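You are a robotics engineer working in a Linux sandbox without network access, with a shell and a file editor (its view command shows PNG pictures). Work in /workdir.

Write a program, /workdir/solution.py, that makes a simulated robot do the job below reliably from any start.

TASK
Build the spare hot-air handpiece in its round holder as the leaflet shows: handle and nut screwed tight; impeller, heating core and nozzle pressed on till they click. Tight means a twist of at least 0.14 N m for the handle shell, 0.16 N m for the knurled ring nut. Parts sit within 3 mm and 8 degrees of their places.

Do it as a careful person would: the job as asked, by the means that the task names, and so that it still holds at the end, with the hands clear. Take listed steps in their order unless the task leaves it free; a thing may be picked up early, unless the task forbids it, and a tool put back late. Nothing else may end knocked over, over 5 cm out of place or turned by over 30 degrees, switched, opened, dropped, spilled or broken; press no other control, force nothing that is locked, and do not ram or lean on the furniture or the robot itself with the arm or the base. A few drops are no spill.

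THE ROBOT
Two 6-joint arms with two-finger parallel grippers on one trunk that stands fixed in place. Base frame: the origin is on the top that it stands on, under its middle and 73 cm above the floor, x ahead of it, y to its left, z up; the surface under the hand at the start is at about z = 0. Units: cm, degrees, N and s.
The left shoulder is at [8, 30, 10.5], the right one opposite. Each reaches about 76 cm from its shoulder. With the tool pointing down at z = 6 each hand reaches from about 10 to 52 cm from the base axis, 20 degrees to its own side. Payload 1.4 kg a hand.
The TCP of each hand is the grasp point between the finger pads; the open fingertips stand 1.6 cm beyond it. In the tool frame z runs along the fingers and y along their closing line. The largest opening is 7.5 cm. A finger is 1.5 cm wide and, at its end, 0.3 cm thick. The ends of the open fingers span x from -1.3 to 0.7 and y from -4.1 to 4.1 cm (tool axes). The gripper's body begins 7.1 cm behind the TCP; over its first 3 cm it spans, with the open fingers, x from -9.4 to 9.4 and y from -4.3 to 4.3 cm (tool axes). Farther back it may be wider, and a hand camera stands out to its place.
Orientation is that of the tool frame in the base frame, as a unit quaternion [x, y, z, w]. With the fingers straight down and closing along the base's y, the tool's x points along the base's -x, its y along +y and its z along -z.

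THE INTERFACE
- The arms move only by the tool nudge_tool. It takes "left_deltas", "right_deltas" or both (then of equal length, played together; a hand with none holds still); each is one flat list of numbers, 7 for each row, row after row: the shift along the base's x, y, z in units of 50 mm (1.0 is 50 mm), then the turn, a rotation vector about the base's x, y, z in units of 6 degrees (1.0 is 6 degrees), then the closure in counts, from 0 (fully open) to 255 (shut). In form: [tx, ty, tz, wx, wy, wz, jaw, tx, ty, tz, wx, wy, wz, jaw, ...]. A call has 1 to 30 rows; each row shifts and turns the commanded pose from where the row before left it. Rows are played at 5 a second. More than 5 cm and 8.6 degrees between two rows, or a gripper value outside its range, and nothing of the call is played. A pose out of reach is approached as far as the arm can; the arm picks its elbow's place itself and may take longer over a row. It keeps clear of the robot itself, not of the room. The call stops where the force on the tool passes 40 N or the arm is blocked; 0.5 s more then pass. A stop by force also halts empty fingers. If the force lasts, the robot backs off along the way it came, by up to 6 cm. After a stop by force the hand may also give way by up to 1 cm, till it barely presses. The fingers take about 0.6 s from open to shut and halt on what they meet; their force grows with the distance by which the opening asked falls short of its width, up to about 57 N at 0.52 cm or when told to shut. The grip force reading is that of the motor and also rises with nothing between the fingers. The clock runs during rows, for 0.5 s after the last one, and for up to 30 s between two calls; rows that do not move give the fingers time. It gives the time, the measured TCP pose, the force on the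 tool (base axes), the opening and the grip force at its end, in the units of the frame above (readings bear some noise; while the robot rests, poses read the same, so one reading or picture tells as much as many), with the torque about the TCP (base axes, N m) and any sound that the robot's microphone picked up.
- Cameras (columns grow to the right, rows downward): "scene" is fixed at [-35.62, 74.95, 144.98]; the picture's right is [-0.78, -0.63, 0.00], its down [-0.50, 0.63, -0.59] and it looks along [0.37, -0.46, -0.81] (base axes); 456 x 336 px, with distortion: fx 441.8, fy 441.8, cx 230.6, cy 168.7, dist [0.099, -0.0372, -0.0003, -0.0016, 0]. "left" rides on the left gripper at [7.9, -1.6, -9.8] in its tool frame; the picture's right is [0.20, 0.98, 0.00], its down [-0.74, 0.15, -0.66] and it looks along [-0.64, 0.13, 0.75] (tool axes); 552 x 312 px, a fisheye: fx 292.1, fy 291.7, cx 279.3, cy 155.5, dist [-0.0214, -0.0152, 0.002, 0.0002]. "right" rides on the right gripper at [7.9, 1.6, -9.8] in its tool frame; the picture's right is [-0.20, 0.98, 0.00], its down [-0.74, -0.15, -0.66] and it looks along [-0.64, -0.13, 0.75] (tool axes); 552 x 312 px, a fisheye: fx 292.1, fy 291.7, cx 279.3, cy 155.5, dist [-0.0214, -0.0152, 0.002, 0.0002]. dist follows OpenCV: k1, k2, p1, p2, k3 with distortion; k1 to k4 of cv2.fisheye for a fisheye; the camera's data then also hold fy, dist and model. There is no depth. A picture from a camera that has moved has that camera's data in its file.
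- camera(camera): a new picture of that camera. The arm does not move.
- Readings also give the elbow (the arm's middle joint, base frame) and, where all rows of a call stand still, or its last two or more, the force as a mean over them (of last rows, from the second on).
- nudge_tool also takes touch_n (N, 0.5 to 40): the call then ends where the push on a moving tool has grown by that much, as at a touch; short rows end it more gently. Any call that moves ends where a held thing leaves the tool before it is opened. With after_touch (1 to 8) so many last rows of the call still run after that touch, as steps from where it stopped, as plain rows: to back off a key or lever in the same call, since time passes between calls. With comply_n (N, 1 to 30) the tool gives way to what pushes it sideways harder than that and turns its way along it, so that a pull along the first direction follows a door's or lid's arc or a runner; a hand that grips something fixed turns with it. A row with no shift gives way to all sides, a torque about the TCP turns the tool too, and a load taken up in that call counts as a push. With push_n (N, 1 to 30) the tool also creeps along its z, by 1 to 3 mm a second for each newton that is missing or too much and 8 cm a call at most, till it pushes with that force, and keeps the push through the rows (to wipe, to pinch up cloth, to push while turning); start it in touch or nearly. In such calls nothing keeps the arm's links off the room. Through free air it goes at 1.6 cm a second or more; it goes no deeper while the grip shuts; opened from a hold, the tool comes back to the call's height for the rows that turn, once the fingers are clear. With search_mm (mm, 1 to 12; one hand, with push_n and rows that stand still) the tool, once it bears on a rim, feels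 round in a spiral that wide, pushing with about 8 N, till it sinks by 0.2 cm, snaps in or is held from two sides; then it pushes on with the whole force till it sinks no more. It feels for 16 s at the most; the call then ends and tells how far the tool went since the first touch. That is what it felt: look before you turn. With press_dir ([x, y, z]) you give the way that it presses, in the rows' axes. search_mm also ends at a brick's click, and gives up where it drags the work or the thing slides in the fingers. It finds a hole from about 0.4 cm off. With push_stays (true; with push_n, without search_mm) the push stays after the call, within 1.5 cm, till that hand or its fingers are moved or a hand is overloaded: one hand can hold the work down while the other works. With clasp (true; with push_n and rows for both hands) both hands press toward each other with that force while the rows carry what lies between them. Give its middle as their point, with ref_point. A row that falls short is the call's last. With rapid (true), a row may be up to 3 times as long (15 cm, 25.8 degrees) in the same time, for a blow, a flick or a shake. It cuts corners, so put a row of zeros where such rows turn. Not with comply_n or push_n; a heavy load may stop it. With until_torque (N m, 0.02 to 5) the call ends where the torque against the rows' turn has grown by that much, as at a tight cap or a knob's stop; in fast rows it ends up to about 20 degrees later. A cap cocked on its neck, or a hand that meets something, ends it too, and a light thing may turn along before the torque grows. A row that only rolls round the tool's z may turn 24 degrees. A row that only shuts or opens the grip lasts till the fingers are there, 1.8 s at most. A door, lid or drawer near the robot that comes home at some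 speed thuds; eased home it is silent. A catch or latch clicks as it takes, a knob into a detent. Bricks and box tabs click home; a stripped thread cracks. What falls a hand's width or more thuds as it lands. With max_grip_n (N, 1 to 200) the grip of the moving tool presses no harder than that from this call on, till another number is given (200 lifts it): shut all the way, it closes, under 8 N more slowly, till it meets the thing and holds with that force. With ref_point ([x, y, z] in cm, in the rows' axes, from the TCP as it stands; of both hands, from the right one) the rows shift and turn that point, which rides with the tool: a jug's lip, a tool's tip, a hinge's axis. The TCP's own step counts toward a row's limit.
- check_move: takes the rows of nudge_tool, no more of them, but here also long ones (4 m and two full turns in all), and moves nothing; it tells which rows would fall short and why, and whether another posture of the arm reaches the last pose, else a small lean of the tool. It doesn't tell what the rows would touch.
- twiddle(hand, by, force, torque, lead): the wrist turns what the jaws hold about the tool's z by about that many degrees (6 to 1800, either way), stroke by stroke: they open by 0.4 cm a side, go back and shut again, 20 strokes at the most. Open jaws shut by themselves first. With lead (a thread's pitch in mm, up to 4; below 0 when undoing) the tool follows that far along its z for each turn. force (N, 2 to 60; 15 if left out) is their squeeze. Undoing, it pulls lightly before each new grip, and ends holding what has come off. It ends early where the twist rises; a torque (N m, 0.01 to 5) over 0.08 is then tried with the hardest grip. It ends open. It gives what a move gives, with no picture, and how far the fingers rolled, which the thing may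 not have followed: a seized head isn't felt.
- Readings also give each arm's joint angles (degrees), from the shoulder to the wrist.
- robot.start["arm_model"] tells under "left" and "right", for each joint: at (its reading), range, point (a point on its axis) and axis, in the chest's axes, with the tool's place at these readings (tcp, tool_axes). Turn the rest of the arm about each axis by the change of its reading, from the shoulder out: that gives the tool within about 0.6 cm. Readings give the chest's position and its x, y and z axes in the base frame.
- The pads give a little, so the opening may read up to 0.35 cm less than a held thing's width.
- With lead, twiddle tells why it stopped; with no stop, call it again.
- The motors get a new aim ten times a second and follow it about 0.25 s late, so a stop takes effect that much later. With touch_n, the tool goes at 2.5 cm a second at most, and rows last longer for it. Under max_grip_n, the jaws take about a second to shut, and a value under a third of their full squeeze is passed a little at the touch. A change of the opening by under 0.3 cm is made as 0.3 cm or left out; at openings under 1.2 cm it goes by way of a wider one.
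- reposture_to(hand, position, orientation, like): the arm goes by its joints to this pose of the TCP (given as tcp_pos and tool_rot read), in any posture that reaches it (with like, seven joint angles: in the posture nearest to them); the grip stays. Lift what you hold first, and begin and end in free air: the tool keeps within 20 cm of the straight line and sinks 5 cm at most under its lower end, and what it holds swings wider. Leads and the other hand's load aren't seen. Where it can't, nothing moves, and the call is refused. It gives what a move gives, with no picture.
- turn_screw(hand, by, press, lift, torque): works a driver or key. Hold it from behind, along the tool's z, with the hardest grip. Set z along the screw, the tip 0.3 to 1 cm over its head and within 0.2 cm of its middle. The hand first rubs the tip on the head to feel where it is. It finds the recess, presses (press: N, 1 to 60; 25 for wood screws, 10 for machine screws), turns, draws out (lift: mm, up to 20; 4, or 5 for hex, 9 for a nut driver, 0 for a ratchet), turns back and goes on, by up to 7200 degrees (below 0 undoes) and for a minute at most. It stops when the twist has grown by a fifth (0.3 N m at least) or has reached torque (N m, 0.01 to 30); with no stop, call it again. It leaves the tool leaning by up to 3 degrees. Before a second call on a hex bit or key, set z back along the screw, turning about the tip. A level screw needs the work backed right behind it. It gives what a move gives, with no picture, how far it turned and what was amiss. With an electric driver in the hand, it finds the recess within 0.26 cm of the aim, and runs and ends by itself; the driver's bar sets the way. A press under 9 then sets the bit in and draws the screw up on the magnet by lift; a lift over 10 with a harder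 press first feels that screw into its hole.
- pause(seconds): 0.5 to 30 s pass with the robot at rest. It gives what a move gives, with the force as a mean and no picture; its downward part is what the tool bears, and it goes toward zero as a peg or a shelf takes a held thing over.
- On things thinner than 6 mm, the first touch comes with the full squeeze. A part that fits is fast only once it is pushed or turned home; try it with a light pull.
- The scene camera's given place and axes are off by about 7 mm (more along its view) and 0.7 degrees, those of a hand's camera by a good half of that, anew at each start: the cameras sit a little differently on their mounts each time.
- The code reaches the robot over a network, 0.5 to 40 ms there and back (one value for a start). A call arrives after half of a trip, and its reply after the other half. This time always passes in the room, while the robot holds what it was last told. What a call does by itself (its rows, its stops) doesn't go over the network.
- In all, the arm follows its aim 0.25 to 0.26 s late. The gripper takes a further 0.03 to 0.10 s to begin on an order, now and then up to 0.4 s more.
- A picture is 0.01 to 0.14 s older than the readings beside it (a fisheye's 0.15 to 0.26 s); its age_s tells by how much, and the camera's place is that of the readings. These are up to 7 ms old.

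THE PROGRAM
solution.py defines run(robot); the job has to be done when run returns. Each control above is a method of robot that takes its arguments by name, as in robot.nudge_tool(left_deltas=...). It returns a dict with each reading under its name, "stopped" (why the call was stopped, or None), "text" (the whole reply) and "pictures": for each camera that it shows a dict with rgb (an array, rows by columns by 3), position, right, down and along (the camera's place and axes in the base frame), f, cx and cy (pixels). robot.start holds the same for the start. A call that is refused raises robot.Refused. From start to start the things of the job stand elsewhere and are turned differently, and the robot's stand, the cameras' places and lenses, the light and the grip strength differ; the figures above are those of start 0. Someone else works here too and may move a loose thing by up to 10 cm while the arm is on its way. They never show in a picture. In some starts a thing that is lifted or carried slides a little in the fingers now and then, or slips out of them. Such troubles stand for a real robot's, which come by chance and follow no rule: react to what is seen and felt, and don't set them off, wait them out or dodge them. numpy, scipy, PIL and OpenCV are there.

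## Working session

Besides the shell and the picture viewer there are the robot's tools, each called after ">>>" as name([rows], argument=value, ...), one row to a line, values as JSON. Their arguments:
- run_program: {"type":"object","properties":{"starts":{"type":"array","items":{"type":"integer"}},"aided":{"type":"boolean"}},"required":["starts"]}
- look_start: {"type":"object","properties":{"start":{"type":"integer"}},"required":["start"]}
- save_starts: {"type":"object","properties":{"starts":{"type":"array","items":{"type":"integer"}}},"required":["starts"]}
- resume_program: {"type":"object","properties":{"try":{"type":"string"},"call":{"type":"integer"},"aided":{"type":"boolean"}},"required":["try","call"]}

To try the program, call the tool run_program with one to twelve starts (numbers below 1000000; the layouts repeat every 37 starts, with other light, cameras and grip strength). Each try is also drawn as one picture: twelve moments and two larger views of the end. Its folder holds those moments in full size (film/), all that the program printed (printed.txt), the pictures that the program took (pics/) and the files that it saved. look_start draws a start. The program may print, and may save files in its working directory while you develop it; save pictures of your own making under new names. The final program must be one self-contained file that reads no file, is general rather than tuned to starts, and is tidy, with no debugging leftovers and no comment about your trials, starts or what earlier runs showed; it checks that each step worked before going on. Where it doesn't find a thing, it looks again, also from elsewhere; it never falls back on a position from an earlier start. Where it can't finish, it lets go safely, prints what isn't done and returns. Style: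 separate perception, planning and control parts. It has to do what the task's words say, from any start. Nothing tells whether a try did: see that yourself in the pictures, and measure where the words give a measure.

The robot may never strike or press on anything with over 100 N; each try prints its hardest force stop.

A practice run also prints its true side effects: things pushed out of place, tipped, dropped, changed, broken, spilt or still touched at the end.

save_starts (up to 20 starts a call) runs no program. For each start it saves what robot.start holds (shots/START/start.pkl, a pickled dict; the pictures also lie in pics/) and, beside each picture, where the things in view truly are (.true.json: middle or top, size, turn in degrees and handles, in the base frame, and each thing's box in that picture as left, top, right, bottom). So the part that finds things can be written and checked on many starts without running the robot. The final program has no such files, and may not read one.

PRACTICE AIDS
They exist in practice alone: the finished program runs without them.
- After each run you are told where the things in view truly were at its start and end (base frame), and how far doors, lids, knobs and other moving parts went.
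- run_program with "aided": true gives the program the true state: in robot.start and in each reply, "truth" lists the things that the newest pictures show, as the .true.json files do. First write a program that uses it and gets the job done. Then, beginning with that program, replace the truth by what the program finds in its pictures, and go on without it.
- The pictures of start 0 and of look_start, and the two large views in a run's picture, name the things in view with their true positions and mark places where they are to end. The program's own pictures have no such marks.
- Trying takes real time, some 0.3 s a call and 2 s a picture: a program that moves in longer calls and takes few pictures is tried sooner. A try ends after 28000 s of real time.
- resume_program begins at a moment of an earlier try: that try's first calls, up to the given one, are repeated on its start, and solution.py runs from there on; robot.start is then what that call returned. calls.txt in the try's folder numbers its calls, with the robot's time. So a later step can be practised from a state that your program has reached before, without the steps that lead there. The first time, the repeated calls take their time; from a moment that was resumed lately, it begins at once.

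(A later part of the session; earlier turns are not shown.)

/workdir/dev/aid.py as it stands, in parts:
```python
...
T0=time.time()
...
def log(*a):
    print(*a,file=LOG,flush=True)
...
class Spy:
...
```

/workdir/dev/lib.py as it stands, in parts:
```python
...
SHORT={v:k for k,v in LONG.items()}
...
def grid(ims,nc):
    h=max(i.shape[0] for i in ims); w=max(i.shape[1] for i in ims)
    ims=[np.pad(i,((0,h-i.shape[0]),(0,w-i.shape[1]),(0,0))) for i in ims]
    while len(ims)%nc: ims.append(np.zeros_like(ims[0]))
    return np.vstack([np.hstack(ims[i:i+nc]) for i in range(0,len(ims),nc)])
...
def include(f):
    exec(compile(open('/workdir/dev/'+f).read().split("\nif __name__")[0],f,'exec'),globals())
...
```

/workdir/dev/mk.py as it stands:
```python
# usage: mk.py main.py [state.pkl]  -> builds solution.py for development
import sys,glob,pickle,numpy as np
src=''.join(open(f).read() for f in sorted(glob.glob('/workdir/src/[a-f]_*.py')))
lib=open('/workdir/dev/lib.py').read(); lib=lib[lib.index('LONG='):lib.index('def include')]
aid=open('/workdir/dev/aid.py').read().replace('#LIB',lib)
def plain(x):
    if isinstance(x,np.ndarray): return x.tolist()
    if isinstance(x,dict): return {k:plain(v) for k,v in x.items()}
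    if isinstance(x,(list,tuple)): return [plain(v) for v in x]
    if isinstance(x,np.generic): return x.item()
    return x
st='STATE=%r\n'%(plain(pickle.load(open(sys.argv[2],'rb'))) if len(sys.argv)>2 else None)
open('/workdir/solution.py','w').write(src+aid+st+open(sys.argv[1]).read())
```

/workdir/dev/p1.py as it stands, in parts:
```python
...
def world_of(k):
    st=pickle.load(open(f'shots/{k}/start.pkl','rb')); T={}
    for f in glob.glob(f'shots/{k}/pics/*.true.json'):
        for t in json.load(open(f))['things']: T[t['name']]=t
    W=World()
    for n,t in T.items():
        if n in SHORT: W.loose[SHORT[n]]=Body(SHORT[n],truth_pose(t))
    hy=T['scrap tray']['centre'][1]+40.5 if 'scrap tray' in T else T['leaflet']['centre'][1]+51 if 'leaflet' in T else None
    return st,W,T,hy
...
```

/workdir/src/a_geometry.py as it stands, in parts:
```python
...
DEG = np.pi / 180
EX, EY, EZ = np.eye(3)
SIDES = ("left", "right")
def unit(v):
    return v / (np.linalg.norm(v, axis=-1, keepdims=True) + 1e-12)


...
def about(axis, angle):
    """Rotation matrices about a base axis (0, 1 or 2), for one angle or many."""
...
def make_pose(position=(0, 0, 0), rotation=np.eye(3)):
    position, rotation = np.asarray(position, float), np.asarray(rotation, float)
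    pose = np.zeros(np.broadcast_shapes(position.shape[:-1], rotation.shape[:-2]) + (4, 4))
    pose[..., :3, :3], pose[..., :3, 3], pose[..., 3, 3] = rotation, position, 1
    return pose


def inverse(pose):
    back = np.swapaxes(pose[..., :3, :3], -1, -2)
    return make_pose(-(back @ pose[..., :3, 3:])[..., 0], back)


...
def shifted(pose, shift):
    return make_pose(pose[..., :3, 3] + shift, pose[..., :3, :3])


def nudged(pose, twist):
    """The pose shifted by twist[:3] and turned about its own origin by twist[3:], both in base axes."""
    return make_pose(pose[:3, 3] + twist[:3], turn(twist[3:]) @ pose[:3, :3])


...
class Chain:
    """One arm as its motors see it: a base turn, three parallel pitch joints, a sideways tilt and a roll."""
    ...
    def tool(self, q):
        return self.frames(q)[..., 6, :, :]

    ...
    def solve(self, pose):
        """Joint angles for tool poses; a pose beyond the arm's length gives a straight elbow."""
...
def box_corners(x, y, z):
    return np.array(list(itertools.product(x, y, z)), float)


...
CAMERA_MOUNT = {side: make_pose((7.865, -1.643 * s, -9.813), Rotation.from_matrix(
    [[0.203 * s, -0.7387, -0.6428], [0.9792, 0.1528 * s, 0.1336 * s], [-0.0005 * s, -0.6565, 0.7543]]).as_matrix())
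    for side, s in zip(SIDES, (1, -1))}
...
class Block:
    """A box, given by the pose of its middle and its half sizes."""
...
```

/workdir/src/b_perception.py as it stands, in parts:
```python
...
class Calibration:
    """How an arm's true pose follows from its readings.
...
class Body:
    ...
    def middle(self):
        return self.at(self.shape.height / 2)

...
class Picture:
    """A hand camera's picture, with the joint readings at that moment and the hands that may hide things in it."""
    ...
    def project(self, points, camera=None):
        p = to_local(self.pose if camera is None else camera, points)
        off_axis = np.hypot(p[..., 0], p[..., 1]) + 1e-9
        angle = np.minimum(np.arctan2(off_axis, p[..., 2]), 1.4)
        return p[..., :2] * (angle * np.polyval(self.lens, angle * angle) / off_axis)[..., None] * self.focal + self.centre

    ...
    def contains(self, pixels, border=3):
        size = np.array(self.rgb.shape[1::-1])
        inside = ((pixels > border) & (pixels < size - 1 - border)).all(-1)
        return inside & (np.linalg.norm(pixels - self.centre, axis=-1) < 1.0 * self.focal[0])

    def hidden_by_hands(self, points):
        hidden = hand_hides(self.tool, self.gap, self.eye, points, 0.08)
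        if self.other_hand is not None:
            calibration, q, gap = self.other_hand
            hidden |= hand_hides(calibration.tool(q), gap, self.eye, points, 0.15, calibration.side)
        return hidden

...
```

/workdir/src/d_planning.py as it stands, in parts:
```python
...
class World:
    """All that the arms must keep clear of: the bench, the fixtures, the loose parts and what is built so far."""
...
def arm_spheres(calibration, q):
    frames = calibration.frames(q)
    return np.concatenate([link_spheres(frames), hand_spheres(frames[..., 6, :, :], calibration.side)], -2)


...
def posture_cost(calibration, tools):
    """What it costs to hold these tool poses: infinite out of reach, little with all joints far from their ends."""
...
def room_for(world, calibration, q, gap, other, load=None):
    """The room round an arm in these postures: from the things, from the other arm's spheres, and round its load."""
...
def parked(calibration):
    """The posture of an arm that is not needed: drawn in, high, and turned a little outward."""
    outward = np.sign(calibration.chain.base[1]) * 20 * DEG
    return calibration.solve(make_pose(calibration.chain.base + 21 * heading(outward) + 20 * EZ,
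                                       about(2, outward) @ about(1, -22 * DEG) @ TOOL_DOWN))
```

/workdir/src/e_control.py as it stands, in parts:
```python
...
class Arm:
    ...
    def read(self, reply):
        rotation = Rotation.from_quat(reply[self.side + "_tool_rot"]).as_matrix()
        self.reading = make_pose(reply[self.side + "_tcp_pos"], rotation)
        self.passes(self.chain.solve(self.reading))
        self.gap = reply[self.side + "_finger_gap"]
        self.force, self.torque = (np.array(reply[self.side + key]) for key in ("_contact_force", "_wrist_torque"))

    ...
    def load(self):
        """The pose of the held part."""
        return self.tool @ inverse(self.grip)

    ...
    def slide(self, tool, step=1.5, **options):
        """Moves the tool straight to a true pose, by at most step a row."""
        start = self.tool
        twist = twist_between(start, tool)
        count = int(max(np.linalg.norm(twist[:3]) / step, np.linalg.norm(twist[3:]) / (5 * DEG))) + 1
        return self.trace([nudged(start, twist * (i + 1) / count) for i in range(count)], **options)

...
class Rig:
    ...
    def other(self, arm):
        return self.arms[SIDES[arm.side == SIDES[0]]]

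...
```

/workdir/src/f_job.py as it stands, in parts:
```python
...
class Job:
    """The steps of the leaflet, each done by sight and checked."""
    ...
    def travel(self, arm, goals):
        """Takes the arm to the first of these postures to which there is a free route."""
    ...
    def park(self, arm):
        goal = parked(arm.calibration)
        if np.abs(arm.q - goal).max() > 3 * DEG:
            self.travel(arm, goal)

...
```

```bash
cd /workdir; export OMP_NUM_THREADS=1 OPENBLAS_NUM_THREADS=1
cat >> src/d_planning.py <<'E'


# The first look round. Each pass has the camera's distance from the arm's base, its height, how far it looks outward
# and how it is rolled, and then the bearings from which it takes a picture (degrees, for the left arm).
PASSES = [((16, 29, 38, 150), (70, 35, 0, -35, -70)),
          ((24, 30, 4, 90), (-85, -55, -25, 5, 35, 65)),
          ((33, 31, 14, -90), (75, 50, 25, 0, -25, -50, -72))]
# Until they have been seen, parts may stand anywhere on the bench, and a leaflet anywhere along its back.
UNSEEN = [Block(make_pose((40, 0, 0)), (36, 90, 13.5)),
          Block(make_pose((39, 0, 0), about(1, 27 * DEG)) @ make_pose((10, 0, 15)), (10, 90, 15))]


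def sweep(calibration):
    """The postures from which an arm first looks at the bench."""
    mirror, cameras = np.sign(calibration.chain.base[1]) * DEG, []
    for (distance, height, outward, roll), bearings in PASSES:
        camera = make_pose((distance, 0, height), about(1, np.pi - outward * DEG) @ about(2, np.pi / 2 + (roll - 180) * mirror))
        cameras.extend(make_pose(calibration.chain.base, about(2, np.array(bearings) * mirror)) @ camera)
    return calibration.solve(np.array(cameras) @ inverse(calibration.mount))
E
cat > dev/v2.py <<'E'
exec(open('/workdir/dev/lib.py').read())
st=pickle.load(open('shots/1/start.pkl','rb'))
cal={s:Calibration(Chain(st['arm_model'][s],np.array([0,0,10.5])),s) for s in SIDES}
W=World(); W.fixtures=UNSEEN+[Block(make_pose((-1,0,40)),(4,4,40))]
cov=np.zeros((70,120))
G=box_corners(np.arange(70),np.arange(120)-50,[1.])
for s,o in zip(SIDES,SIDES[::-1]):
    c=cal[s]; Q=sweep(c); oq=parked(cal[o])
    room=room_for(W,c,Q,7.5,arm_spheres(cal[o],oq)); T=c.tool(Q)
    for q,r,t,pc in zip(Q,room,T,posture_cost(c,T)):
        if s=='left': print(s,(q/DEG).round(),'room %.1f cost %.1f'%(r,pc),t[:3,3])
        cam=t@c.mount; d=dict(st['pictures'][s]); n=c.chain.tool(q)@CAMERA_MOUNT[s]
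        d.update(position=n[:3,3],right=n[:3,0],down=n[:3,1],along=n[:3,2])
        p=Picture(d,c,7.5,other_hand=(cal[o],oq,7.5))
        v=p.contains(p.project(G),10)&~p.hidden_by_hands(G)&(np.linalg.norm(G-p.eye,axis=1)<44)
        cov+=v.reshape(70,120)
    print(room_for(W,c,parked(c)[None],7.5,arm_spheres(cal[o],oq)))
for x in range(64,-1,-4): print('%2d'%x,' '.join('%2d'%cov[x,y] for y in range(118,0,-4)))
print('  ',' '.join('%2d'%abs(y-50) for y in range(118,0,-4)))
E
python3 dev/v2.py
```

```text
left [ 83.   4.  -2.   1. -19.  -1.] room 2.5 cost inf [14.22 52.06 18.8 ]
left [ 48.   4.  -2.   1. -19.  -1.] room 2.5 cost inf [25.39 43.35 18.8 ]
left [ 13.   4.  -2.   1. -19.  -1.] room 2.5 cost inf [29.54 29.82 18.8 ]
left [-22.   4.  -2.   1. -19.  -1.] room 2.5 cost inf [25.18 16.35 18.8 ]
left [-57.   4.  -2.   1. -19.  -1.] room 2.5 cost inf [13.88  7.82 18.8 ]
left [-56.   9.  11.   0. -37.  41.] room 1.5 cost inf [ 7.79  5.18 17.35]
left [-26.   9.  11.   0. -37.  41.] room 1.5 cost inf [19.96  9.4  17.35]
left [  4.   9.  11.   0. -37.  41.] room 1.5 cost inf [28.38 19.14 17.35]
left [ 34.   9.  11.   0. -37.  41.] room 1.5 cost inf [30.82 31.79 17.35]
left [ 64.   9.  11.   0. -37.  41.] room 1.5 cost inf [26.6  43.96 17.35]
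left [ 94.   9.  11.   0. -37.  41.] room 1.5 cost inf [16.86 52.38 17.35]
left [ 52.  20.  -7.  -7.  43. -71.] room 3.2 cost 2.9 [14.97 64.94 18.7 ]
left [ 27.  20.  -7.  -7.  43. -71.] room 3.2 cost 2.9 [28.9  57.88 18.7 ]
left [  2.  20.  -7.  -7.  43. -71.] room 0.8 cost 2.9 [38.53 45.59 18.7 ]
left [-23.  20.  -7.  -7.  43. -71.] room 1.5 cost 2.9 [42.07 30.38 18.7 ]
left [-48.  20.  -7.  -7.  43. -71.] room 3.2 cost 2.9 [38.86 15.1  18.7 ]
left [-73.  20.  -7.  -7.  43. -71.] room 3.2 cost 2.9 [29.48  2.61 18.7 ]
left [-95.  20.  -7.  -7.  43. -71.] room -2.2 cost 8.6 [17.51 -4.19 18.7 ]
[3.5]
[3.5]
64  0  0  0  1  1  1  1  1  1  1  1  1  1  1  1  1  1  0  1  1  1  1  1  1  1  1  1  1  1  1
60  0  1  1  1  1  1  2  2  2  2  1  2  2  2  1  1  2  2  2  1  1  2  2  2  1  2  2  2  2  1
56  1  1  1  2  2  2  2  2  2  1  1  2  2  2  2  3  3  2  3  3  2  2  2  2  1  1  2  2  2  2
52  1  1  2  2  1  1  2  5  4  4  3  4  4  2  3  2  3  4  3  2  3  2  4  4  3  4  4  5  2  1
48  2  2  2  3  3  3  3  5  5  5  5  5  4  3  5  4  5  4  5  4  5  3  4  5  5  5  5  5  3  3
44  2  1  3  4  4  3  4  5  5  4  6  4  6  4  7  8  6  6  6  8  7  4  6  4  6  4  5  5  4  3
40  1  4  4  5  6  3  5  6  7  6  5  7  8  5  7  6  8  8  8  6  7  5  8  7  5  6  7  6  6  3
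36  2  4  6  6  5  3  5  7  5  5  5  6  6  8  7  8  6  6  6  8  7  8  6  6  5  5  5  7  5  3
32  2  2  5  6  7  6  4  6  7  6  6  7  9  7  9 11  5  8  5 11  9  7  9  8  6  6  7  6  4  6
28  4  3  4  6  6  5  6  7  6  7  9  8  8  9 10 10 10  6 10 10 10  9  8  8  9  7  6  8  6  5
24  4  3  4  6  6  5  6  8  9 12 12 11 10 10 10 10 10  8 10 10 10 10 10 11 12 12  9  8  6  5
20  4  4  5  4  6  6  7  8  9 11 11 11 11 10  9  9 10 10 10  9  9 10 11 11 10 10  9  8  7  6
16  3  5  5  4  5  6  7  7 11 10 10 12  9 11 10  9  7  6  7  9 10 11  9 11  8  8 10  7  7  7
12  3  4  4  4  6  6  7  8  9  6  6 10 10 11  8  7  7  6  7  7  8 10 10  7  6  6  6  8  6  6
 8  2  2  4  5  5  5  5  7  6  6  6  7  9 10  8  4  6  6  6  4  8 10  9  7  6  6  6  7  5  5
 4  1  2  2  2  3  6  3  5  6  6  6  7  7  8  9  5  3  4  3  5  9  8  7  7  6  6  6  5  3  6
 0  2  2  2  2  2  3  5  4  6  6  6  7  6  7  5  3  3  4  3  3  5  7  5  7  6  6  6  4  5  3
   68 64 60 56 52 48 44 40 36 32 28 24 20 16 12  8  4  0  4  8 12 16 20 24 28 32 36 40 44 48
```

```bash
cd /workdir; export OMP_NUM_THREADS=1 OPENBLAS_NUM_THREADS=1
cat > dev/v1.py <<'E'
exec(open('/workdir/dev/lib.py').read())
st=pickle.load(open('shots/1/start.pkl','rb'))
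cal=Calibration(Chain(st['arm_model']['left'],np.array([0,0,10.5])),'left')
for (r,z,out) in ((14,29,52),(18,29,48),(20,30,5),(22,30,5),(31,31,14),(30,31,16)):
    rolls=np.arange(-180,180,15)
    cams=make_pose(cal.chain.base+(r,0,z),about(1,np.pi-out*DEG)@about(2,rolls*DEG))
    tools=cams@inverse(cal.mount); c=posture_cost(cal,tools); q=cal.solve(tools)
    print(r,z,out)
    for i in np.flatnonzero(c<3.5): print('   roll',rolls[i],(q[i]/DEG).round(),'%.1f'%c[i],(tools[i][:3,3]-cal.chain.base).round(),tools[i][:3,2].round(1))
E
python3 dev/v1.py
```

```text
14 29 52
   roll -180 [-41. -14.  33. -21.  63. -41.] 1.7 [24.  0. 21.] [ 0.6  0.7 -0.5]
   roll -165 [-44. -21.  44. -34.  71. -60.] 3.4 [24.  0. 21.] [ 0.7  0.6 -0.3]
   roll -15 [ 43. -20.  40. -35. -71.  40.] 3.2 [24. -0. 21.] [ 0.7 -0.6 -0.3]
   roll 0 [ 39. -14.  29. -21. -63.  22.] 1.6 [24. -0. 21.] [ 0.6 -0.7 -0.5]
   roll 15 [ 34. -10.  20. -15. -54.  12.] 1.3 [24. -0. 21.] [ 0.5 -0.6 -0.6]
   roll 30 [ 29.  -8.  13. -10. -44.   5.] 1.7 [24. -0. 21.] [ 0.4 -0.6 -0.7]
   roll 45 [ 22.  -7.   6.  -8. -33.   1.] 2.0 [24. -0. 21.] [ 0.3 -0.5 -0.8]
   roll 60 [ 14.  -6.   2.  -6. -22.  -3.] 2.4 [24. -0. 21.] [ 0.2 -0.3 -0.9]
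   roll 120 [-18.  -6.   4.  -6.  23. -16.] 2.4 [24.  0. 21.] [ 0.2  0.3 -0.9]
   roll 135 [-25.  -7.   9.  -8.  34. -20.] 2.1 [24.  0. 21.] [ 0.3  0.5 -0.8]
   roll 150 [-32.  -8.  16. -10.  44. -25.] 1.7 [24.  0. 21.] [ 0.4  0.6 -0.7]
   roll 165 [-37. -11.  23. -14.  54. -31.] 1.4 [24.  0. 21.] [ 0.5  0.6 -0.6]
18 29 48
   roll -180 [-35.  -9.  29. -29.  60. -53.] 1.6 [27.  0. 21.] [ 0.6  0.7 -0.5]
   roll -165 [-37. -17.  42. -48.  66. -75.] 2.3 [27.  0. 21.] [ 0.7  0.6 -0.4]
   roll -150 [ -37.  -28.   59.  -77.   68. -109.] 3.1 [28.  0. 21.] [ 0.8  0.6 -0.3]
   roll -30 [ 38. -26.  54. -76. -68.  85.] 2.8 [28. -0. 21.] [ 0.8 -0.6 -0.3]
   roll -15 [ 36. -16.  38. -47. -66.  53.] 2.1 [27. -0. 21.] [ 0.7 -0.6 -0.4]
   roll 0 [ 34.  -8.  26. -29. -59.  32.] 1.5 [27. -0. 21.] [ 0.6 -0.7 -0.5]
   roll 15 [ 29.  -3.  15. -19. -51.  20.] 1.1 [27. -0. 20.] [ 0.4 -0.6 -0.6]
   roll 30 [ 24.  -0.   6. -12. -42.  11.] 1.2 [27. -0. 20.] [ 0.3 -0.6 -0.7]
   roll 45 [ 19.   2.  -1.  -8. -32.   4.] 2.0 [27. -0. 20.] [ 0.3 -0.5 -0.8]
   roll 135 [-22.   2.   2.  -8.  32. -24.] 2.0 [27.  0. 20.] [ 0.2  0.5 -0.8]
   roll 150 [-27.  -1.   9. -13.  42. -31.] 1.2 [27.  0. 20.] [ 0.3  0.6 -0.7]
   roll 165 [-32.  -4.  19. -19.  51. -40.] 1.1 [27.  0. 20.] [ 0.4  0.6 -0.6]
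20 30 5
   roll -150 [-42. -20.  37. -10.  44. -85.] 2.2 [21.  0. 17.] [ 0.4  0.6 -0.7]
   roll -135 [ -43.  -33.   45.  -18.   45. -105.] 1.5 [21.  0. 17.] [ 0.5  0.5 -0.7]
   roll -60 [ 41. -43.  49. -27. -42. 104.] 1.3 [21. -0. 17.] [ 0.6 -0.3 -0.7]
   roll -45 [ 43. -29.  42. -20. -45.  81.] 1.1 [21. -0. 17.] [ 0.5 -0.5 -0.7]
   roll -30 [ 41. -17.  35. -12. -44.  63.] 1.5 [21. -0. 17.] [ 0.4 -0.6 -0.7]
22 30 5
   roll -165 [-36.  -7.  27.  -6.  41. -73.] 3.2 [23.  0. 17.] [ 0.2  0.6 -0.7]
   roll -150 [-38. -18.  36. -15.  44. -91.] 1.4 [23.  0. 17.] [ 0.4  0.6 -0.7]
   roll -135 [ -37.  -31.   44.  -24.   44. -112.] 3.1 [23.  0. 17.] [ 0.5  0.5 -0.7]
   roll -60 [ 35. -40.  49. -34. -40. 111.] 2.5 [23. -0. 17.] [ 0.6 -0.3 -0.7]
   roll -45 [ 38. -27.  41. -25. -44.  88.] 1.2 [23. -0. 17.] [ 0.5 -0.5 -0.7]
   roll -30 [ 37. -14.  33. -16. -44.  68.] 1.1 [23. -0. 17.] [ 0.4 -0.6 -0.7]
   roll -15 [ 35.  -4.  24.  -7. -41.  52.] 2.6 [23. -0. 17.] [ 0.2 -0.6 -0.7]
31 31 14
   roll -180 [-24.  17.  -2.  -7.  43. -69.] 2.9 [34.  0. 19.] [ 0.2  0.7 -0.7]
   roll -165 [-26.   6.  13. -22.  47. -87.] 1.3 [34.  0. 19.] [ 0.3  0.6 -0.7]
   roll -150 [ -25.   -5.   27.  -40.   47. -109.] 2.4 [34.  0. 19.] [ 0.5  0.6 -0.7]
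   roll -45 [ 24. -13.  35. -55. -43. 108.] 1.9 [34. -0. 19.] [ 0.6 -0.5 -0.6]
   roll -30 [ 26.  -2.  22. -39. -47.  86.] 1.3 [34. -0. 19.] [ 0.5 -0.6 -0.7]
   roll -15 [ 25.   9.   8. -22. -47.  65.] 1.1 [34. -0. 19.] [ 0.3 -0.6 -0.7]
   roll 0 [ 23.  20.  -7.  -6. -43.  47.] 3.1 [34. -0. 19.] [ 0.2 -0.7 -0.7]
30 31 16
   roll -180 [-25.  14.   1.  -9.  43. -68.] 2.3 [34.  0. 19.] [ 0.2  0.7 -0.7]
   roll -165 [-26.   4.  15. -24.  48. -87.] 1.3 [34.  0. 19.] [ 0.4  0.6 -0.7]
   roll -150 [ -26.   -7.   29.  -41.   48. -109.] 2.2 [34.  0. 19.] [ 0.5  0.6 -0.6]
   roll -45 [ 25. -15.  38. -57. -45. 108.] 1.9 [34. -0. 19.] [ 0.7 -0.5 -0.6]
   roll -30 [ 26.  -4.  25. -40. -48.  85.] 1.3 [34. -0. 19.] [ 0.5 -0.6 -0.6]
   roll -15 [ 26.   7.  10. -23. -47.  64.] 1.1 [34. -0. 19.] [ 0.4 -0.6 -0.7]
   roll 0 [ 24.  18.  -4.  -8. -44.  47.] 2.5 [33. -0. 19.] [ 0.2 -0.7 -0.7]
```

```bash
cd /workdir; export OMP_NUM_THREADS=1 OPENBLAS_NUM_THREADS=1
python3 - <<'E'
s=open('src/d_planning.py').read()
i=s.index('# The first look round.')
s=s[:i]+'''# The first look round, for the left arm: each pass has the base joint's stations and the other five joints (degrees).
PASSES = [((70, 35, 0, -35, -68), (-5, 12, -14, 0, 0)),
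          ((-48, -20, 10, 40, 70, 100), (-20, 34, -19, -44, 72)),
          ((50, 25, 0, -25, -50, -74), (4, 14, -23, 47, -85))]
# Until they have been seen, parts may stand anywhere on the bench, and a leaflet anywhere along its back.
UNSEEN = [Block(make_pose((40, 0, 0)), (36, 90, 13.5)),
          Block(make_pose((39, 0, 0), about(1, 27 * DEG)) @ make_pose((10, 0, 15)), (10, 90, 15))]


def sweep(side):
    """The postures from which an arm first looks at the bench."""
    mirror = np.array([-1, 1, 1, 1, -1, -1]) if side == "right" else 1
    return np.array([(station, *joints) for stations, joints in PASSES for station in stations]) * mirror * DEG
'''
open('src/d_planning.py','w').write(s)
E
sed -i 's/Q=sweep(c)/Q=sweep(s)/' dev/v2.py; python3 dev/v2.py
```

```text
left [ 70.  -5.  12. -14.   0.   0.] room 0.1 cost 0.3 [13.94 51.81 15.24]
left [ 35.  -5.  12. -14.   0.   0.] room 0.1 cost 0.3 [25.01 43.31 15.24]
left [  0.  -5.  12. -14.   0.   0.] room 0.1 cost 0.3 [29.21 30.   15.24]
left [-35.  -5.  12. -14.   0.   0.] room 0.1 cost 0.3 [25.01 16.69 15.24]
left [-68.  -5.  12. -14.   0.   0.] room 0.1 cost 0.3 [14.69  8.48 15.24]
left [-48. -20.  34. -19. -44.  72.] room 2.3 cost 1.0 [ 7.41  6.77 18.46]
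left [-20. -20.  34. -19. -44.  72.] room 2.3 cost 1.0 [18.15 10.15 18.46]
left [ 10. -20.  34. -19. -44.  72.] room 2.3 cost 1.0 [26.45 18.88 18.46]
left [ 40. -20.  34. -19. -44.  72.] room 2.3 cost 1.0 [29.27 30.6  18.46]
left [ 70. -20.  34. -19. -44.  72.] room 2.3 cost 1.0 [25.85 42.15 18.46]
left [100. -20.  34. -19. -44.  72.] room 1.8 cost inf [17.12 50.45 18.46]
left [ 50.   4.  14. -23.  47. -85.] room 2.8 cost 1.3 [13.66 62.61 19.17]
left [ 25.   4.  14. -23.  47. -85.] room 2.8 cost 1.3 [26.72 56.32 19.17]
left [  0.   4.  14. -23.  47. -85.] room 2.8 cost 1.3 [35.91 45.09 19.17]
left [-25.   4.  14. -23.  47. -85.] room 2.8 cost 1.3 [39.48 31.04 19.17]
left [-50.   4.  14. -23.  47. -85.] room 2.8 cost 1.3 [36.78 16.79 19.17]
left [-74.   4.  14. -23.  47. -85.] room 2.8 cost 1.3 [28.75  5.41 19.17]
[3.5]
[3.5]
64  0  0  0  0  0  1  2  1  1  1  1  1  2  1  1  0  0  0  0  0  1  1  2  1  1  1  1  1  2  1
60  0  0  0  1  1  2  1  1  1  1  1  1  1  1  1  1  1  0  1  1  1  1  1  1  1  1  1  1  1  2
56  0  1  1  1  1  0  2  2  4  3  2  3  2  2  1  1  2  4  2  1  1  2  2  3  2  3  4  2  2  0
52  2  1  1  2  2  1  2  4  4  5  6  6  3  2  4  3  3  2  3  3  4  2  2  6  6  5  4  4  2  1
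48  2  1  3  3  4  4  3  6  6  5  6  6  4  3  5  5  5  4  5  5  5  3  3  6  6  5  6  6  3  3
44  1  3  4  5  5  5  5  6  6  6  6  6  5  6  7  7  8  8  8  7  7  6  5  7  6  6  6  6  4  5
40  2  4  6  6  6  6  6  6  7  6  6  7  7  6  7  8  8  8  8  8  7  6  7  7  6  6  7  6  6  6
36  2  4  6  6  5  6  8  7  8  7 10 10  8  7  7  8  8  6  8  8  7  7  8 10 10  7  8  7  8  6
32  2  2  6  6  7  7  6  8  9  7  8  9  7 10 12  9  7  6  7  9 12 10  7  9  8  7  9  8  7  7
28  3  4  5  6  7  8  6  7  7  6  7  7  7  9 10  9  9  6  9  9 10  9  7  7  7  6  7  7  6  8
24  5  5  6  7  7  7  7  5  4  6  5  6  6 10 10  9  9  8  9  9 10 10  6  6  5  6  4  5  7  7
20  5  4  5  7  7  5  4  4  4  6  6  5  6  7  8  9 10 10 10  9  8  7  6  5  6  5  4  3  4  5
16  4  4  5  5  6  5  4  4  5  7  7  7  7  5  7  8  8 10  8  8  8  5  7  7  6  7  5  4  4  5
12  3  4  5  5  5  3  2  3  4  5  7  8  8  5  5  7  8  8  8  7  5  6  8  8  5  3  4  3  2  3
 8  2  4  4  6  5  4  3  2  2  1  4  6  8  6  6  6  6  8  6  6  5  6  8  6  4  1  1  2  2  4
 4  3  3  4  5  4  2  2  2  2  4  6  7  9  5  4  5  5  8  5  5  5  6  9  6  6  4  2  2  2  2
 0  2  2  2  3  3  2  1  2  2  3  5  5  6  4  5  5  5  8  5  5  5  5  5  5  5  3  2  1  1  2
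   68 64 60 56 52 48 44 40 36 32 28 24 20 16 12  8  4  0  4  8 12 16 20 24 28 32 36 40 44 48
```

```bash
cd /workdir; export OMP_NUM_THREADS=1 OPENBLAS_NUM_THREADS=1
sed -i 's/(-5, 12, -14, 0, 0)/(-7, 6, -12, 0, 0)/; s/(-48, -20, 10, 40, 70, 100)/(-48, -20, 8, 36, 64, 92)/' src/d_planning.py; python3 dev/v2.py | sed -n '3p;11p'
python3 - <<'E'
exec(open('/workdir/dev/lib.py').read()); include('p1.py')
for k in range(20):
    st,W,T,hy=world_of(k)
    print(k,hy,len(W.loose),[(n,b.middle[:2].round().tolist()) for n,b in W.loose.items() if b.middle[0]>47 or b.middle[0]<11],[n for n in T if n not in SHORT])
E
cat > dev/c1.py <<'E'
def run(robot):
    job=Job(Spy(robot)); spy=job.rig.robot; D=[]
    job.world.fixtures=UNSEEN+[Block(make_pose((-1,0,40)),(4,4,40))]
    for arm in job.arms.values():
        t=arm.tool; arm.slide(shifted(t,(19-t[2,3])*EZ-6*unit((t[:3,3]-arm.chain.base)*(1,1,0))),3)
    job.park(job.arms['right'])
    for side,arm in job.arms.items():
        for q in sweep(side):
            job.travel(arm,q); o=job.rig.other(arm)
            r=spy.camera(camera=side); d=dict(r['pictures'][side]); d['rgb']=cv2.imencode('.png',d['rgb'])[1]
            D.append(dict(side=side,pic=d,truth=r.get('truth'),gap=arm.gap,slack=arm.slack,other=(o.q,o.gap),t=spy.last['t']))
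        job.park(arm)
    log('done',spy.last['t'],time.time()-T0)
    pickle.dump(dict(D=D,model=robot.start['arm_model'],chest=robot.start['chest position']),open('sv.pkl','wb'))
E
python3 dev/mk.py dev/c1.py
```

```text
left [  0.  -7.   6. -12.   0.   0.] room 3.4 cost 0.6 [30.19 30.   18.56]
left [ 92. -20.  34. -19. -44.  72.] room 2.3 cost 1.0 [19.86 48.7  18.46]
0 -6.0 14 [] ['scrap tray', 'leaflet']
1 4.0 14 [] ['scrap tray', 'leaflet']
2 24.0 13 [('barrel', [8.0, 12.0])] ['leaflet', 'new blue charging board', 'white rest block']
3 14.0 14 [] ['leaflet', 'scrap tray']
4 33.9 14 [] ['leaflet', 'orange back cover']
5 4.0 14 [('drum', [58.0, 30.0])] ['scrap tray', 'leaflet']
6 4.0 14 [('damper', [9.0, 13.0])] ['scrap tray', 'leaflet']
7 24.0 14 [('drum', [57.0, 54.0]), ('barrel', [6.0, 9.0]), ('core', [11.0, 1.0])] ['leaflet', 'new blue charging board']
8 24.0 14 [('motor', [5.0, 43.0]), ('nut', [6.0, 14.0])] ['leaflet', 'new blue charging board']
9 4.0 14 [('drum', [11.0, -15.0]), ('mica', [11.0, 11.0])] ['scrap tray', 'leaflet']
10 -6.0 14 [('drum', [9.0, -15.0]), ('handle', [49.0, 27.0])] ['scrap tray', 'leaflet']
11 4.0 14 [] ['scrap tray', 'leaflet']
12 4.0 14 [('barrel', [10.0, -16.0]), ('impeller', [52.0, 32.0])] ['scrap tray', 'leaflet']
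13 4.0 14 [] ['scrap tray', 'leaflet']
14 -6.0 14 [('guard', [5.0, -16.0])] ['scrap tray', 'leaflet']
15 14.0 14 [('guard', [9.0, 10.0])] ['leaflet', 'scrap tray']
16 -11.0 14 [] ['leaflet', 'scrap tray']
17 4.0 14 [('damper', [10.0, 10.0])] ['scrap tray', 'leaflet']
18 -6.0 14 [('handle', [49.0, 24.0])] ['scrap tray', 'leaflet']
19 14.0 14 [('guard', [10.0, -4.0])] ['leaflet', 'scrap tray']
```

>>> run_program(starts=[1,4,7], aided=true)

```text
start 1: the program crashed; ended at 0 s after 0 calls; force stops 0; side effects: none; picture: runs/027_start1/film.png
truly, at the start (base frame, cm): blower drum middle [22.8, -4.5, 2.0], turned -167.0 degrees; blower motor middle [20.3, 18.9, 2.6], turned 133.0 degrees; yellow damper ring middle [35.9, 35.8, 1.4], turned -161.0 degrees; blue grip sleeve middle [39.1, 26.5, 2.5], turned 19.0 degrees; red trim ring middle [46.1, 10.6, 0.6], turned -169.0 degrees; mica sleeve middle [28.7, 11.5, 2.5], turned 84.0 degrees; steel barrel middle [34.4, -15.0, 3.7], turned -25.0 degrees; orange insulating ring middle [34.9, -7.2, 0.4], turned -152.0 degrees; perforated heat guard middle [12.8, -12.2, 1.6], turned 102.0 degrees; white impeller middle [40.9, -7.0, 0.7], turned -80.0 degrees; handle shell middle [20.6, 8.2, 2.3], turned -29.0 degrees; ceramic heating core middle [40.9, 13.0, 0.9], turned 89.0 degrees; knurled ring nut middle [42.1, -16.1, 1.4], turned 54.0 degrees; brass nozzle middle [20.9, -18.0, 1.1], turned 23.0 degrees; scrap tray middle [26.5, -36.5, 0.9], turned -90.0 degrees; leaflet middle [49.4, -47.0, 13.3], turned -90.0 degrees
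truly, at the end (base frame, cm): blower drum middle [22.8, -4.5, 2.0], turned -167.0 degrees; blower motor middle [20.3, 18.9, 2.6], turned 133.0 degrees; yellow damper ring middle [35.9, 35.8, 1.4], turned -161.0 degrees; blue grip sleeve middle [39.1, 26.5, 2.5], turned 19.0 degrees; red trim ring middle [46.1, 10.6, 0.6], turned -169.0 degrees; mica sleeve middle [28.7, 11.5, 2.5], turned 84.0 degrees; steel barrel middle [34.4, -15.0, 3.7], turned -25.0 degrees; orange insulating ring middle [34.9, -7.2, 0.4], turned -152.0 degrees; perforated heat guard middle [12.8, -12.2, 1.6], turned 102.0 degrees; white impeller middle [40.9, -7.0, 0.7], turned -80.0 degrees; handle shell middle [20.6, 8.2, 2.3], turned -29.0 degrees; ceramic heating core middle [40.9, 13.0, 0.9], turned 89.0 degrees; knurled ring nut middle [42.1, -16.1, 1.4], turned 54.0 degrees; brass nozzle middle [20.9, -18.0, 1.1], turned 23.0 degrees; scrap tray middle [26.5, -36.5, 0.9], turned -90.0 degrees; leaflet middle [49.4, -47.0, 13.3], turned -90.0 degrees
Traceback (most recent call last):
  File "solution.py", line 1887, in run
    t=arm.tool; arm.slide(shifted(t,(19-t[2,3])*EZ-6*unit((t[:3,3]-arm.chain.base)*(1,1,0))),3)
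                ~~~~~~~~~^^^^^^^^^^^^^^^^^^^^^^^^^^^^^^^^^^^^^^^^^^^^^^^^^^^^^^^^^^^^^^^^^^^^^^
  File "solution.py", line 1477, in slide
    return self.trace([nudged(start, twist * (i + 1) / count) for i in range(count)], **options)
           ~~~~~~~~~~^^^^^^^^^^^^^^^^^^^^^^^^^^^^^^^^^^^^^^^^^^^^^^^^^^^^^^^^^^^^^^^^^^^^^^^^^^^
  File "solution.py", line 1469, in trace
    raise Setback(f"a pose is out of the {self.side} arm's reach")
<run_path>.Setback: a pose is out of the left arm's reach

start 4: the program crashed; ended at 0 s after 0 calls; force stops 0; side effects: none; picture: runs/027_start4/film.png
truly, at the start (base frame, cm): blower drum middle [14.3, 51.2, 2.0], turned 18.0 degrees; blower motor middle [27.1, 48.3, 2.6], turned -64.0 degrees; yellow damper ring middle [25.2, 61.1, 1.4], turned 21.0 degrees; blue grip sleeve middle [16.3, 60.6, 2.5], turned 62.0 degrees; red trim ring middle [16.3, 40.0, 0.6], turned -54.0 degrees; mica sleeve middle [15.5, 21.5, 2.5], turned -162.0 degrees; steel barrel middle [29.9, 20.3, 3.7], turned 112.0 degrees; orange insulating ring middle [12.5, 4.2, 0.4], turned 148.0 degrees; perforated heat guard middle [23.3, 35.4, 1.6], turned 95.0 degrees; white impeller middle [41.0, 62.8, 0.7], turned 84.0 degrees; handle shell middle [42.4, 44.1, 6.6], turned -104.0 degrees; ceramic heating core middle [24.6, 27.9, 0.9], turned -133.0 degrees; knurled ring nut middle [43.0, 35.4, 1.4], turned 121.0 degrees; brass nozzle middle [29.6, 8.8, 1.1], turned -96.0 degrees; leaflet middle [49.6, -17.1, 13.3], turned -89.0 degrees; orange back cover middle [19.5, -27.5, 3.4], turned -90.0 degrees
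truly, at the end (base frame, cm): blower drum middle [14.3, 51.2, 2.0], turned 18.0 degrees; blower motor middle [27.1, 48.3, 2.6], turned -64.0 degrees; yellow damper ring middle [25.2, 61.1, 1.4], turned 21.0 degrees; blue grip sleeve middle [16.3, 60.6, 2.5], turned 62.0 degrees; red trim ring middle [16.3, 40.0, 0.6], turned -54.0 degrees; mica sleeve middle [15.5, 21.5, 2.5], turned -162.0 degrees; steel barrel middle [29.9, 20.3, 3.7], turned 112.0 degrees; orange insulating ring middle [12.5, 4.2, 0.4], turned 148.0 degrees; perforated heat guard middle [23.3, 35.4, 1.6], turned 95.0 degrees; white impeller middle [41.0, 62.8, 0.7], turned 84.0 degrees; handle shell middle [42.4, 44.1, 6.6], turned -104.0 degrees; ceramic heating core middle [24.6, 27.9, 0.9], turned -133.0 degrees; knurled ring nut middle [43.0, 35.4, 1.4], turned 121.0 degrees; brass nozzle middle [29.6, 8.8, 1.1], turned -96.0 degrees; leaflet middle [49.6, -17.1, 13.3], turned -89.0 degrees; orange back cover middle [19.5, -27.5, 3.4], turned -90.0 degrees
Traceback (most recent call last):
  File "solution.py", line 1887, in run
    t=arm.tool; arm.slide(shifted(t,(19-t[2,3])*EZ-6*unit((t[:3,3]-arm.chain.base)*(1,1,0))),3)
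                ~~~~~~~~~^^^^^^^^^^^^^^^^^^^^^^^^^^^^^^^^^^^^^^^^^^^^^^^^^^^^^^^^^^^^^^^^^^^^^^
  File "solution.py", line 1477, in slide
    return self.trace([nudged(start, twist * (i + 1) / count) for i in range(count)], **options)
           ~~~~~~~~~~^^^^^^^^^^^^^^^^^^^^^^^^^^^^^^^^^^^^^^^^^^^^^^^^^^^^^^^^^^^^^^^^^^^^^^^^^^^
  File "solution.py", line 1469, in trace
    raise Setback(f"a pose is out of the {self.side} arm's reach")
<run_path>.Setback: a pose is out of the left arm's reach

start 7: the program crashed; ended at 0 s after 0 calls; force stops 0; side effects: none; picture: runs/027_start7/film.png
truly, at the start (base frame, cm): blower drum middle [56.3, 55.0, 2.0], turned -126.0 degrees; blower motor middle [15.2, 49.5, 2.6], turned -162.0 degrees; yellow damper ring middle [18.6, 63.3, 1.4], turned 72.0 degrees; blue grip sleeve middle [26.4, 39.4, 2.5], turned -43.0 degrees; red trim ring middle [33.8, 35.1, 0.6], turned -84.0 degrees; mica sleeve middle [13.4, 28.0, 2.5], turned -1.0 degrees; steel barrel middle [6.3, 9.0, 3.7], turned 102.0 degrees; orange insulating ring middle [38.6, -1.8, 0.4], turned -70.0 degrees; perforated heat guard middle [29.7, 2.0, 1.6], turned 37.0 degrees; white impeller middle [35.1, 58.6, 0.7], turned -118.0 degrees; handle shell middle [29.5, 49.9, 2.3], turned -142.0 degrees; ceramic heating core middle [10.6, 0.8, 0.9], turned -140.0 degrees; knurled ring nut middle [26.2, 14.8, 1.4], turned 179.0 degrees; brass nozzle middle [22.6, 29.6, 1.1], turned 22.0 degrees; leaflet middle [49.4, -27.0, 13.3], turned -90.0 degrees; new blue charging board middle [23.0, -27.5, 1.8], turned -90.0 degrees
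truly, at the end (base frame, cm): blower drum middle [56.3, 55.0, 2.0], turned -126.0 degrees; blower motor middle [15.2, 49.5, 2.6], turned -162.0 degrees; yellow damper ring middle [18.6, 63.3, 1.4], turned 72.0 degrees; blue grip sleeve middle [26.4, 39.4, 2.5], turned -43.0 degrees; red trim ring middle [33.8, 35.1, 0.6], turned -84.0 degrees; mica sleeve middle [13.4, 28.0, 2.5], turned -1.0 degrees; steel barrel middle [6.3, 9.0, 3.7], turned 102.0 degrees; orange insulating ring middle [38.6, -1.8, 0.4], turned -70.0 degrees; perforated heat guard middle [29.7, 2.0, 1.6], turned 37.0 degrees; white impeller middle [35.1, 58.6, 0.7], turned -118.0 degrees; handle shell middle [29.5, 49.9, 2.3], turned -142.0 degrees; ceramic heating core middle [10.6, 0.8, 0.9], turned -140.0 degrees; knurled ring nut middle [26.2, 14.8, 1.4], turned 179.0 degrees; brass nozzle middle [22.6, 29.6, 1.1], turned 22.0 degrees; leaflet middle [49.4, -27.0, 13.3], turned -90.0 degrees; new blue charging board middle [23.0, -27.5, 1.8], turned -90.0 degrees
Traceback (most recent call last):
  File "solution.py", line 1887, in run
    t=arm.tool; arm.slide(shifted(t,(19-t[2,3])*EZ-6*unit((t[:3,3]-arm.chain.base)*(1,1,0))),3)
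                ~~~~~~~~~^^^^^^^^^^^^^^^^^^^^^^^^^^^^^^^^^^^^^^^^^^^^^^^^^^^^^^^^^^^^^^^^^^^^^^
  File "solution.py", line 1477, in slide
    return self.trace([nudged(start, twist * (i + 1) / count) for i in range(count)], **options)
           ~~~~~~~~~~^^^^^^^^^^^^^^^^^^^^^^^^^^^^^^^^^^^^^^^^^^^^^^^^^^^^^^^^^^^^^^^^^^^^^^^^^^^
  File "solution.py", line 1469, in trace
    raise Setback(f"a pose is out of the {self.side} arm's reach")
<run_path>.Setback: a pose is out of the left arm's reach
```

```bash
cd /workdir; tail -n 3 runs/027*/log.txt; ls runs/027*/ | head -20; du -sh runs
```

```text
==> runs/027_start1/log.txt <==

==> runs/027_start4/log.txt <==

==> runs/027_start7/log.txt <==
runs/027_start1/:
film
film.png
log.txt
pics
printed.txt
solution.py

runs/027_start4/:
film
film.png
log.txt
pics
printed.txt
solution.py

runs/027_start7/:
film
film.png
log.txt
425M	runs
```

```bash
cd /workdir; export OMP_NUM_THREADS=1 OPENBLAS_NUM_THREADS=1
cat >> src/d_planning.py <<'E'


def raised(calibration, tool):
    """A pose straight above a tool that points down, high enough to be over any part, and leaning so that it is in reach."""
    outward = unit((tool[:3, 3] - calibration.chain.base) * (1, 1, 0))
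    return nudged(tool, np.r_[max(19 - tool[2, 3], 0) * EZ - 3 * outward, 22 * DEG * np.cross(outward, EZ)])
E
python3 - <<'E'
s=open('dev/c1.py').read()
s=s.replace("t=arm.tool; arm.slide(shifted(t,(19-t[2,3])*EZ-6*unit((t[:3,3]-arm.chain.base)*(1,1,0))),3)","arm.slide(raised(arm.calibration,arm.tool),3)")
open('dev/c1.py','w').write(s)
exec(open('/workdir/dev/lib.py').read())
for k in (1,4,7,3):
    st=pickle.load(open(f'shots/{k}/start.pkl','rb')); c=Calibration(Chain(st['arm_model']['left'],np.array([0,0,10.5])),'left')
    t=make_pose(st['left_tcp_pos'],Rotation.from_quat(st['left_tool_rot']).as_matrix()); q=c.solve(raised(c,t)); print(c.solve(t)/DEG,q/DEG,c.chain.room(q)/DEG)
E
python3 dev/mk.py dev/c1.py
```

```text
[ -0.41  25.09 -14.93 -10.06  -0.24   0.41] [ -0.35  -0.91   0.32 -21.52  -0.32   0.37] 19.521359899088534
[ 58.72   1.24  12.83 -14.88   0.23 -58.83] [ 54.54 -22.99  20.14 -19.66   4.96 -55.58] 17.655432173330844
[ 62.02  20.94  -6.13 -16.03   0.52 -61.91] [ 59.82  -4.47   6.53 -25.23   3.82 -60.38] 23.228981361544392
[ -0.39  24.87 -11.53 -13.13  -0.24   0.39] [ -0.34  -1.01   0.41 -21.39  -0.32   0.35] 19.389791251578256
```

>>> run_program(starts=[1,7], aided=true)

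```text
start 1: the program ran to its end; ended at 95 s after 75 calls; force stops 0; side effects: none; picture: runs/028_start1/film.png
truly, at the start (base frame, cm): blower drum middle [22.8, -4.5, 2.0], turned -167.0 degrees; blower motor middle [20.3, 18.9, 2.6], turned 133.0 degrees; yellow damper ring middle [35.9, 35.8, 1.4], turned -161.0 degrees; blue grip sleeve middle [39.1, 26.5, 2.5], turned 19.0 degrees; red trim ring middle [46.1, 10.6, 0.6], turned -169.0 degrees; mica sleeve middle [28.7, 11.5, 2.5], turned 84.0 degrees; steel barrel middle [34.4, -15.0, 3.7], turned -25.0 degrees; orange insulating ring middle [34.9, -7.2, 0.4], turned -152.0 degrees; perforated heat guard middle [12.8, -12.2, 1.6], turned 102.0 degrees; white impeller middle [40.9, -7.0, 0.7], turned -80.0 degrees; handle shell middle [20.6, 8.2, 2.3], turned -29.0 degrees; ceramic heating core middle [40.9, 13.0, 0.9], turned 89.0 degrees; knurled ring nut middle [42.1, -16.1, 1.4], turned 54.0 degrees; brass nozzle middle [20.9, -18.0, 1.1], turned 23.0 degrees; scrap tray middle [26.5, -36.5, 0.9], turned -90.0 degrees; leaflet middle [49.4, -47.0, 13.3], turned -90.0 degrees
truly, at the end (base frame, cm): blower drum middle [22.8, -4.5, 2.0], turned -167.0 degrees; blower motor middle [20.3, 18.9, 2.6], turned 133.0 degrees; yellow damper ring middle [35.9, 35.8, 1.4], turned -161.0 degrees; blue grip sleeve middle [39.1, 26.5, 2.5], turned 19.0 degrees; red trim ring middle [46.1, 10.6, 0.6], turned -169.0 degrees; mica sleeve middle [28.7, 11.5, 2.5], turned 84.0 degrees; steel barrel middle [34.4, -15.0, 3.7], turned -25.0 degrees; orange insulating ring middle [34.9, -7.2, 0.4], turned -152.0 degrees; perforated heat guard middle [12.8, -12.2, 1.6], turned 102.0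 degrees; white impeller middle [40.9, -7.0, 0.7], turned -80.0 degrees; handle shell middle [20.6, 8.2, 2.3], turned -29.0 degrees; ceramic heating core middle [40.9, 13.0, 0.9], turned 89.0 degrees; knurled ring nut middle [42.1, -16.1, 1.4], turned 54.0 degrees; scrap tray middle [26.5, -36.5, 0.9], turned -90.0 degrees; new blue charging board middle [23.0, -47.5, 1.8], turned -90.0 degrees; white rest block middle [23.0, -47.5, 0.7], turned -90.0 degrees

start 7: the program ran to its end; ended at 98 s after 75 calls; force stops 0; side effects: none; picture: runs/028_start7/film.png
truly, at the start (base frame, cm): blower drum middle [56.3, 55.0, 2.0], turned -126.0 degrees; blower motor middle [15.2, 49.5, 2.6], turned -162.0 degrees; yellow damper ring middle [18.6, 63.3, 1.4], turned 72.0 degrees; blue grip sleeve middle [26.4, 39.4, 2.5], turned -43.0 degrees; red trim ring middle [33.8, 35.1, 0.6], turned -84.0 degrees; mica sleeve middle [13.4, 28.0, 2.5], turned -1.0 degrees; steel barrel middle [6.3, 9.0, 3.7], turned 102.0 degrees; orange insulating ring middle [38.6, -1.8, 0.4], turned -70.0 degrees; perforated heat guard middle [29.7, 2.0, 1.6], turned 37.0 degrees; white impeller middle [35.1, 58.6, 0.7], turned -118.0 degrees; handle shell middle [29.5, 49.9, 2.3], turned -142.0 degrees; ceramic heating core middle [10.6, 0.8, 0.9], turned -140.0 degrees; knurled ring nut middle [26.2, 14.8, 1.4], turned 179.0 degrees; brass nozzle middle [22.6, 29.6, 1.1], turned 22.0 degrees; leaflet middle [49.4, -27.0, 13.3], turned -90.0 degrees; new blue charging board middle [23.0, -27.5, 1.8], turned -90.0 degrees
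truly, at the end (base frame, cm): blower drum middle [56.3, 55.0, 2.0], turned -126.0 degrees; blower motor middle [15.2, 49.5, 2.6], turned -162.0 degrees; blue grip sleeve middle [26.4, 39.4, 2.5], turned -43.0 degrees; red trim ring middle [33.8, 35.1, 0.6], turned -84.0 degrees; mica sleeve middle [13.4, 28.0, 2.5], turned -1.0 degrees; steel barrel middle [6.3, 9.0, 3.7], turned 102.0 degrees; orange insulating ring middle [38.6, -1.8, 0.4], turned -70.0 degrees; perforated heat guard middle [29.7, 2.0, 1.6], turned 37.0 degrees; white impeller middle [35.1, 58.6, 0.7], turned -118.0 degrees; handle shell middle [29.5, 49.9, 2.3], turned -142.0 degrees; ceramic heating core middle [10.6, 0.8, 0.9], turned -140.0 degrees; knurled ring nut middle [26.2, 14.8, 1.4], turned 179.0 degrees; brass nozzle middle [22.6, 29.6, 1.1], turned 22.0 degrees; orange back cover middle [19.5, -37.5, 3.4], turned -90.0 degrees; new blue charging board middle [23.0, -27.5, 1.8], turned -90.0 degrees; white rest block middle [23.0, -27.5, 0.7], turned -90.0 degrees
```

```bash
cd /workdir; tail -n 3 runs/028*/log.txt; du -sh runs/028*; df -h . | tail -1
```

```text
==> runs/028_start1/log.txt <==
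done 95.3 43.17142128944397

==> runs/028_start7/log.txt <==
done 97.7 44.66948890686035
21M	runs/028_start1
23M	runs/028_start7
/dev/vda        252G  1.9G   80G   3% /
```

```bash
cd /workdir; export OMP_NUM_THREADS=1 OPENBLAS_NUM_THREADS=1
cat > dev/sv.py <<'E'
def load_survey(k):
    f=sorted(glob.glob('/workdir/runs/*_start%d/sv.pkl'%k))[-1]; S=pickle.load(open(f,'rb'))
    cal={s:Calibration(Chain(S['model'][s],np.array([0,0,S['chest'][2]])),s) for s in SIDES}
    pics=[];T={}
    for d in S['D']:
        p=dict(d['pic']); p['rgb']=cv2.imdecode(p['rgb'],1); o=SIDES[d['side']=='left']
        pics.append(Picture(p,cal[d['side']],d['gap'],d['slack'],(cal[o],*d['other'])))
        T.update({t['name']:t for t in d['truth']})
    return cal,pics,T
E
python3 - <<'E'
exec(open('/workdir/dev/lib.py').read()); include('sv.py')
cal,pics,T=load_survey(7)
cv2.imwrite('view/a.png',grid([cv2.resize(p.rgb[::-1,::-1,::-1],None,fx=.7,fy=.7,interpolation=cv2.INTER_AREA) for p in pics[:17]+pics[19:30]],4))
E
```

```text
(no output)
```

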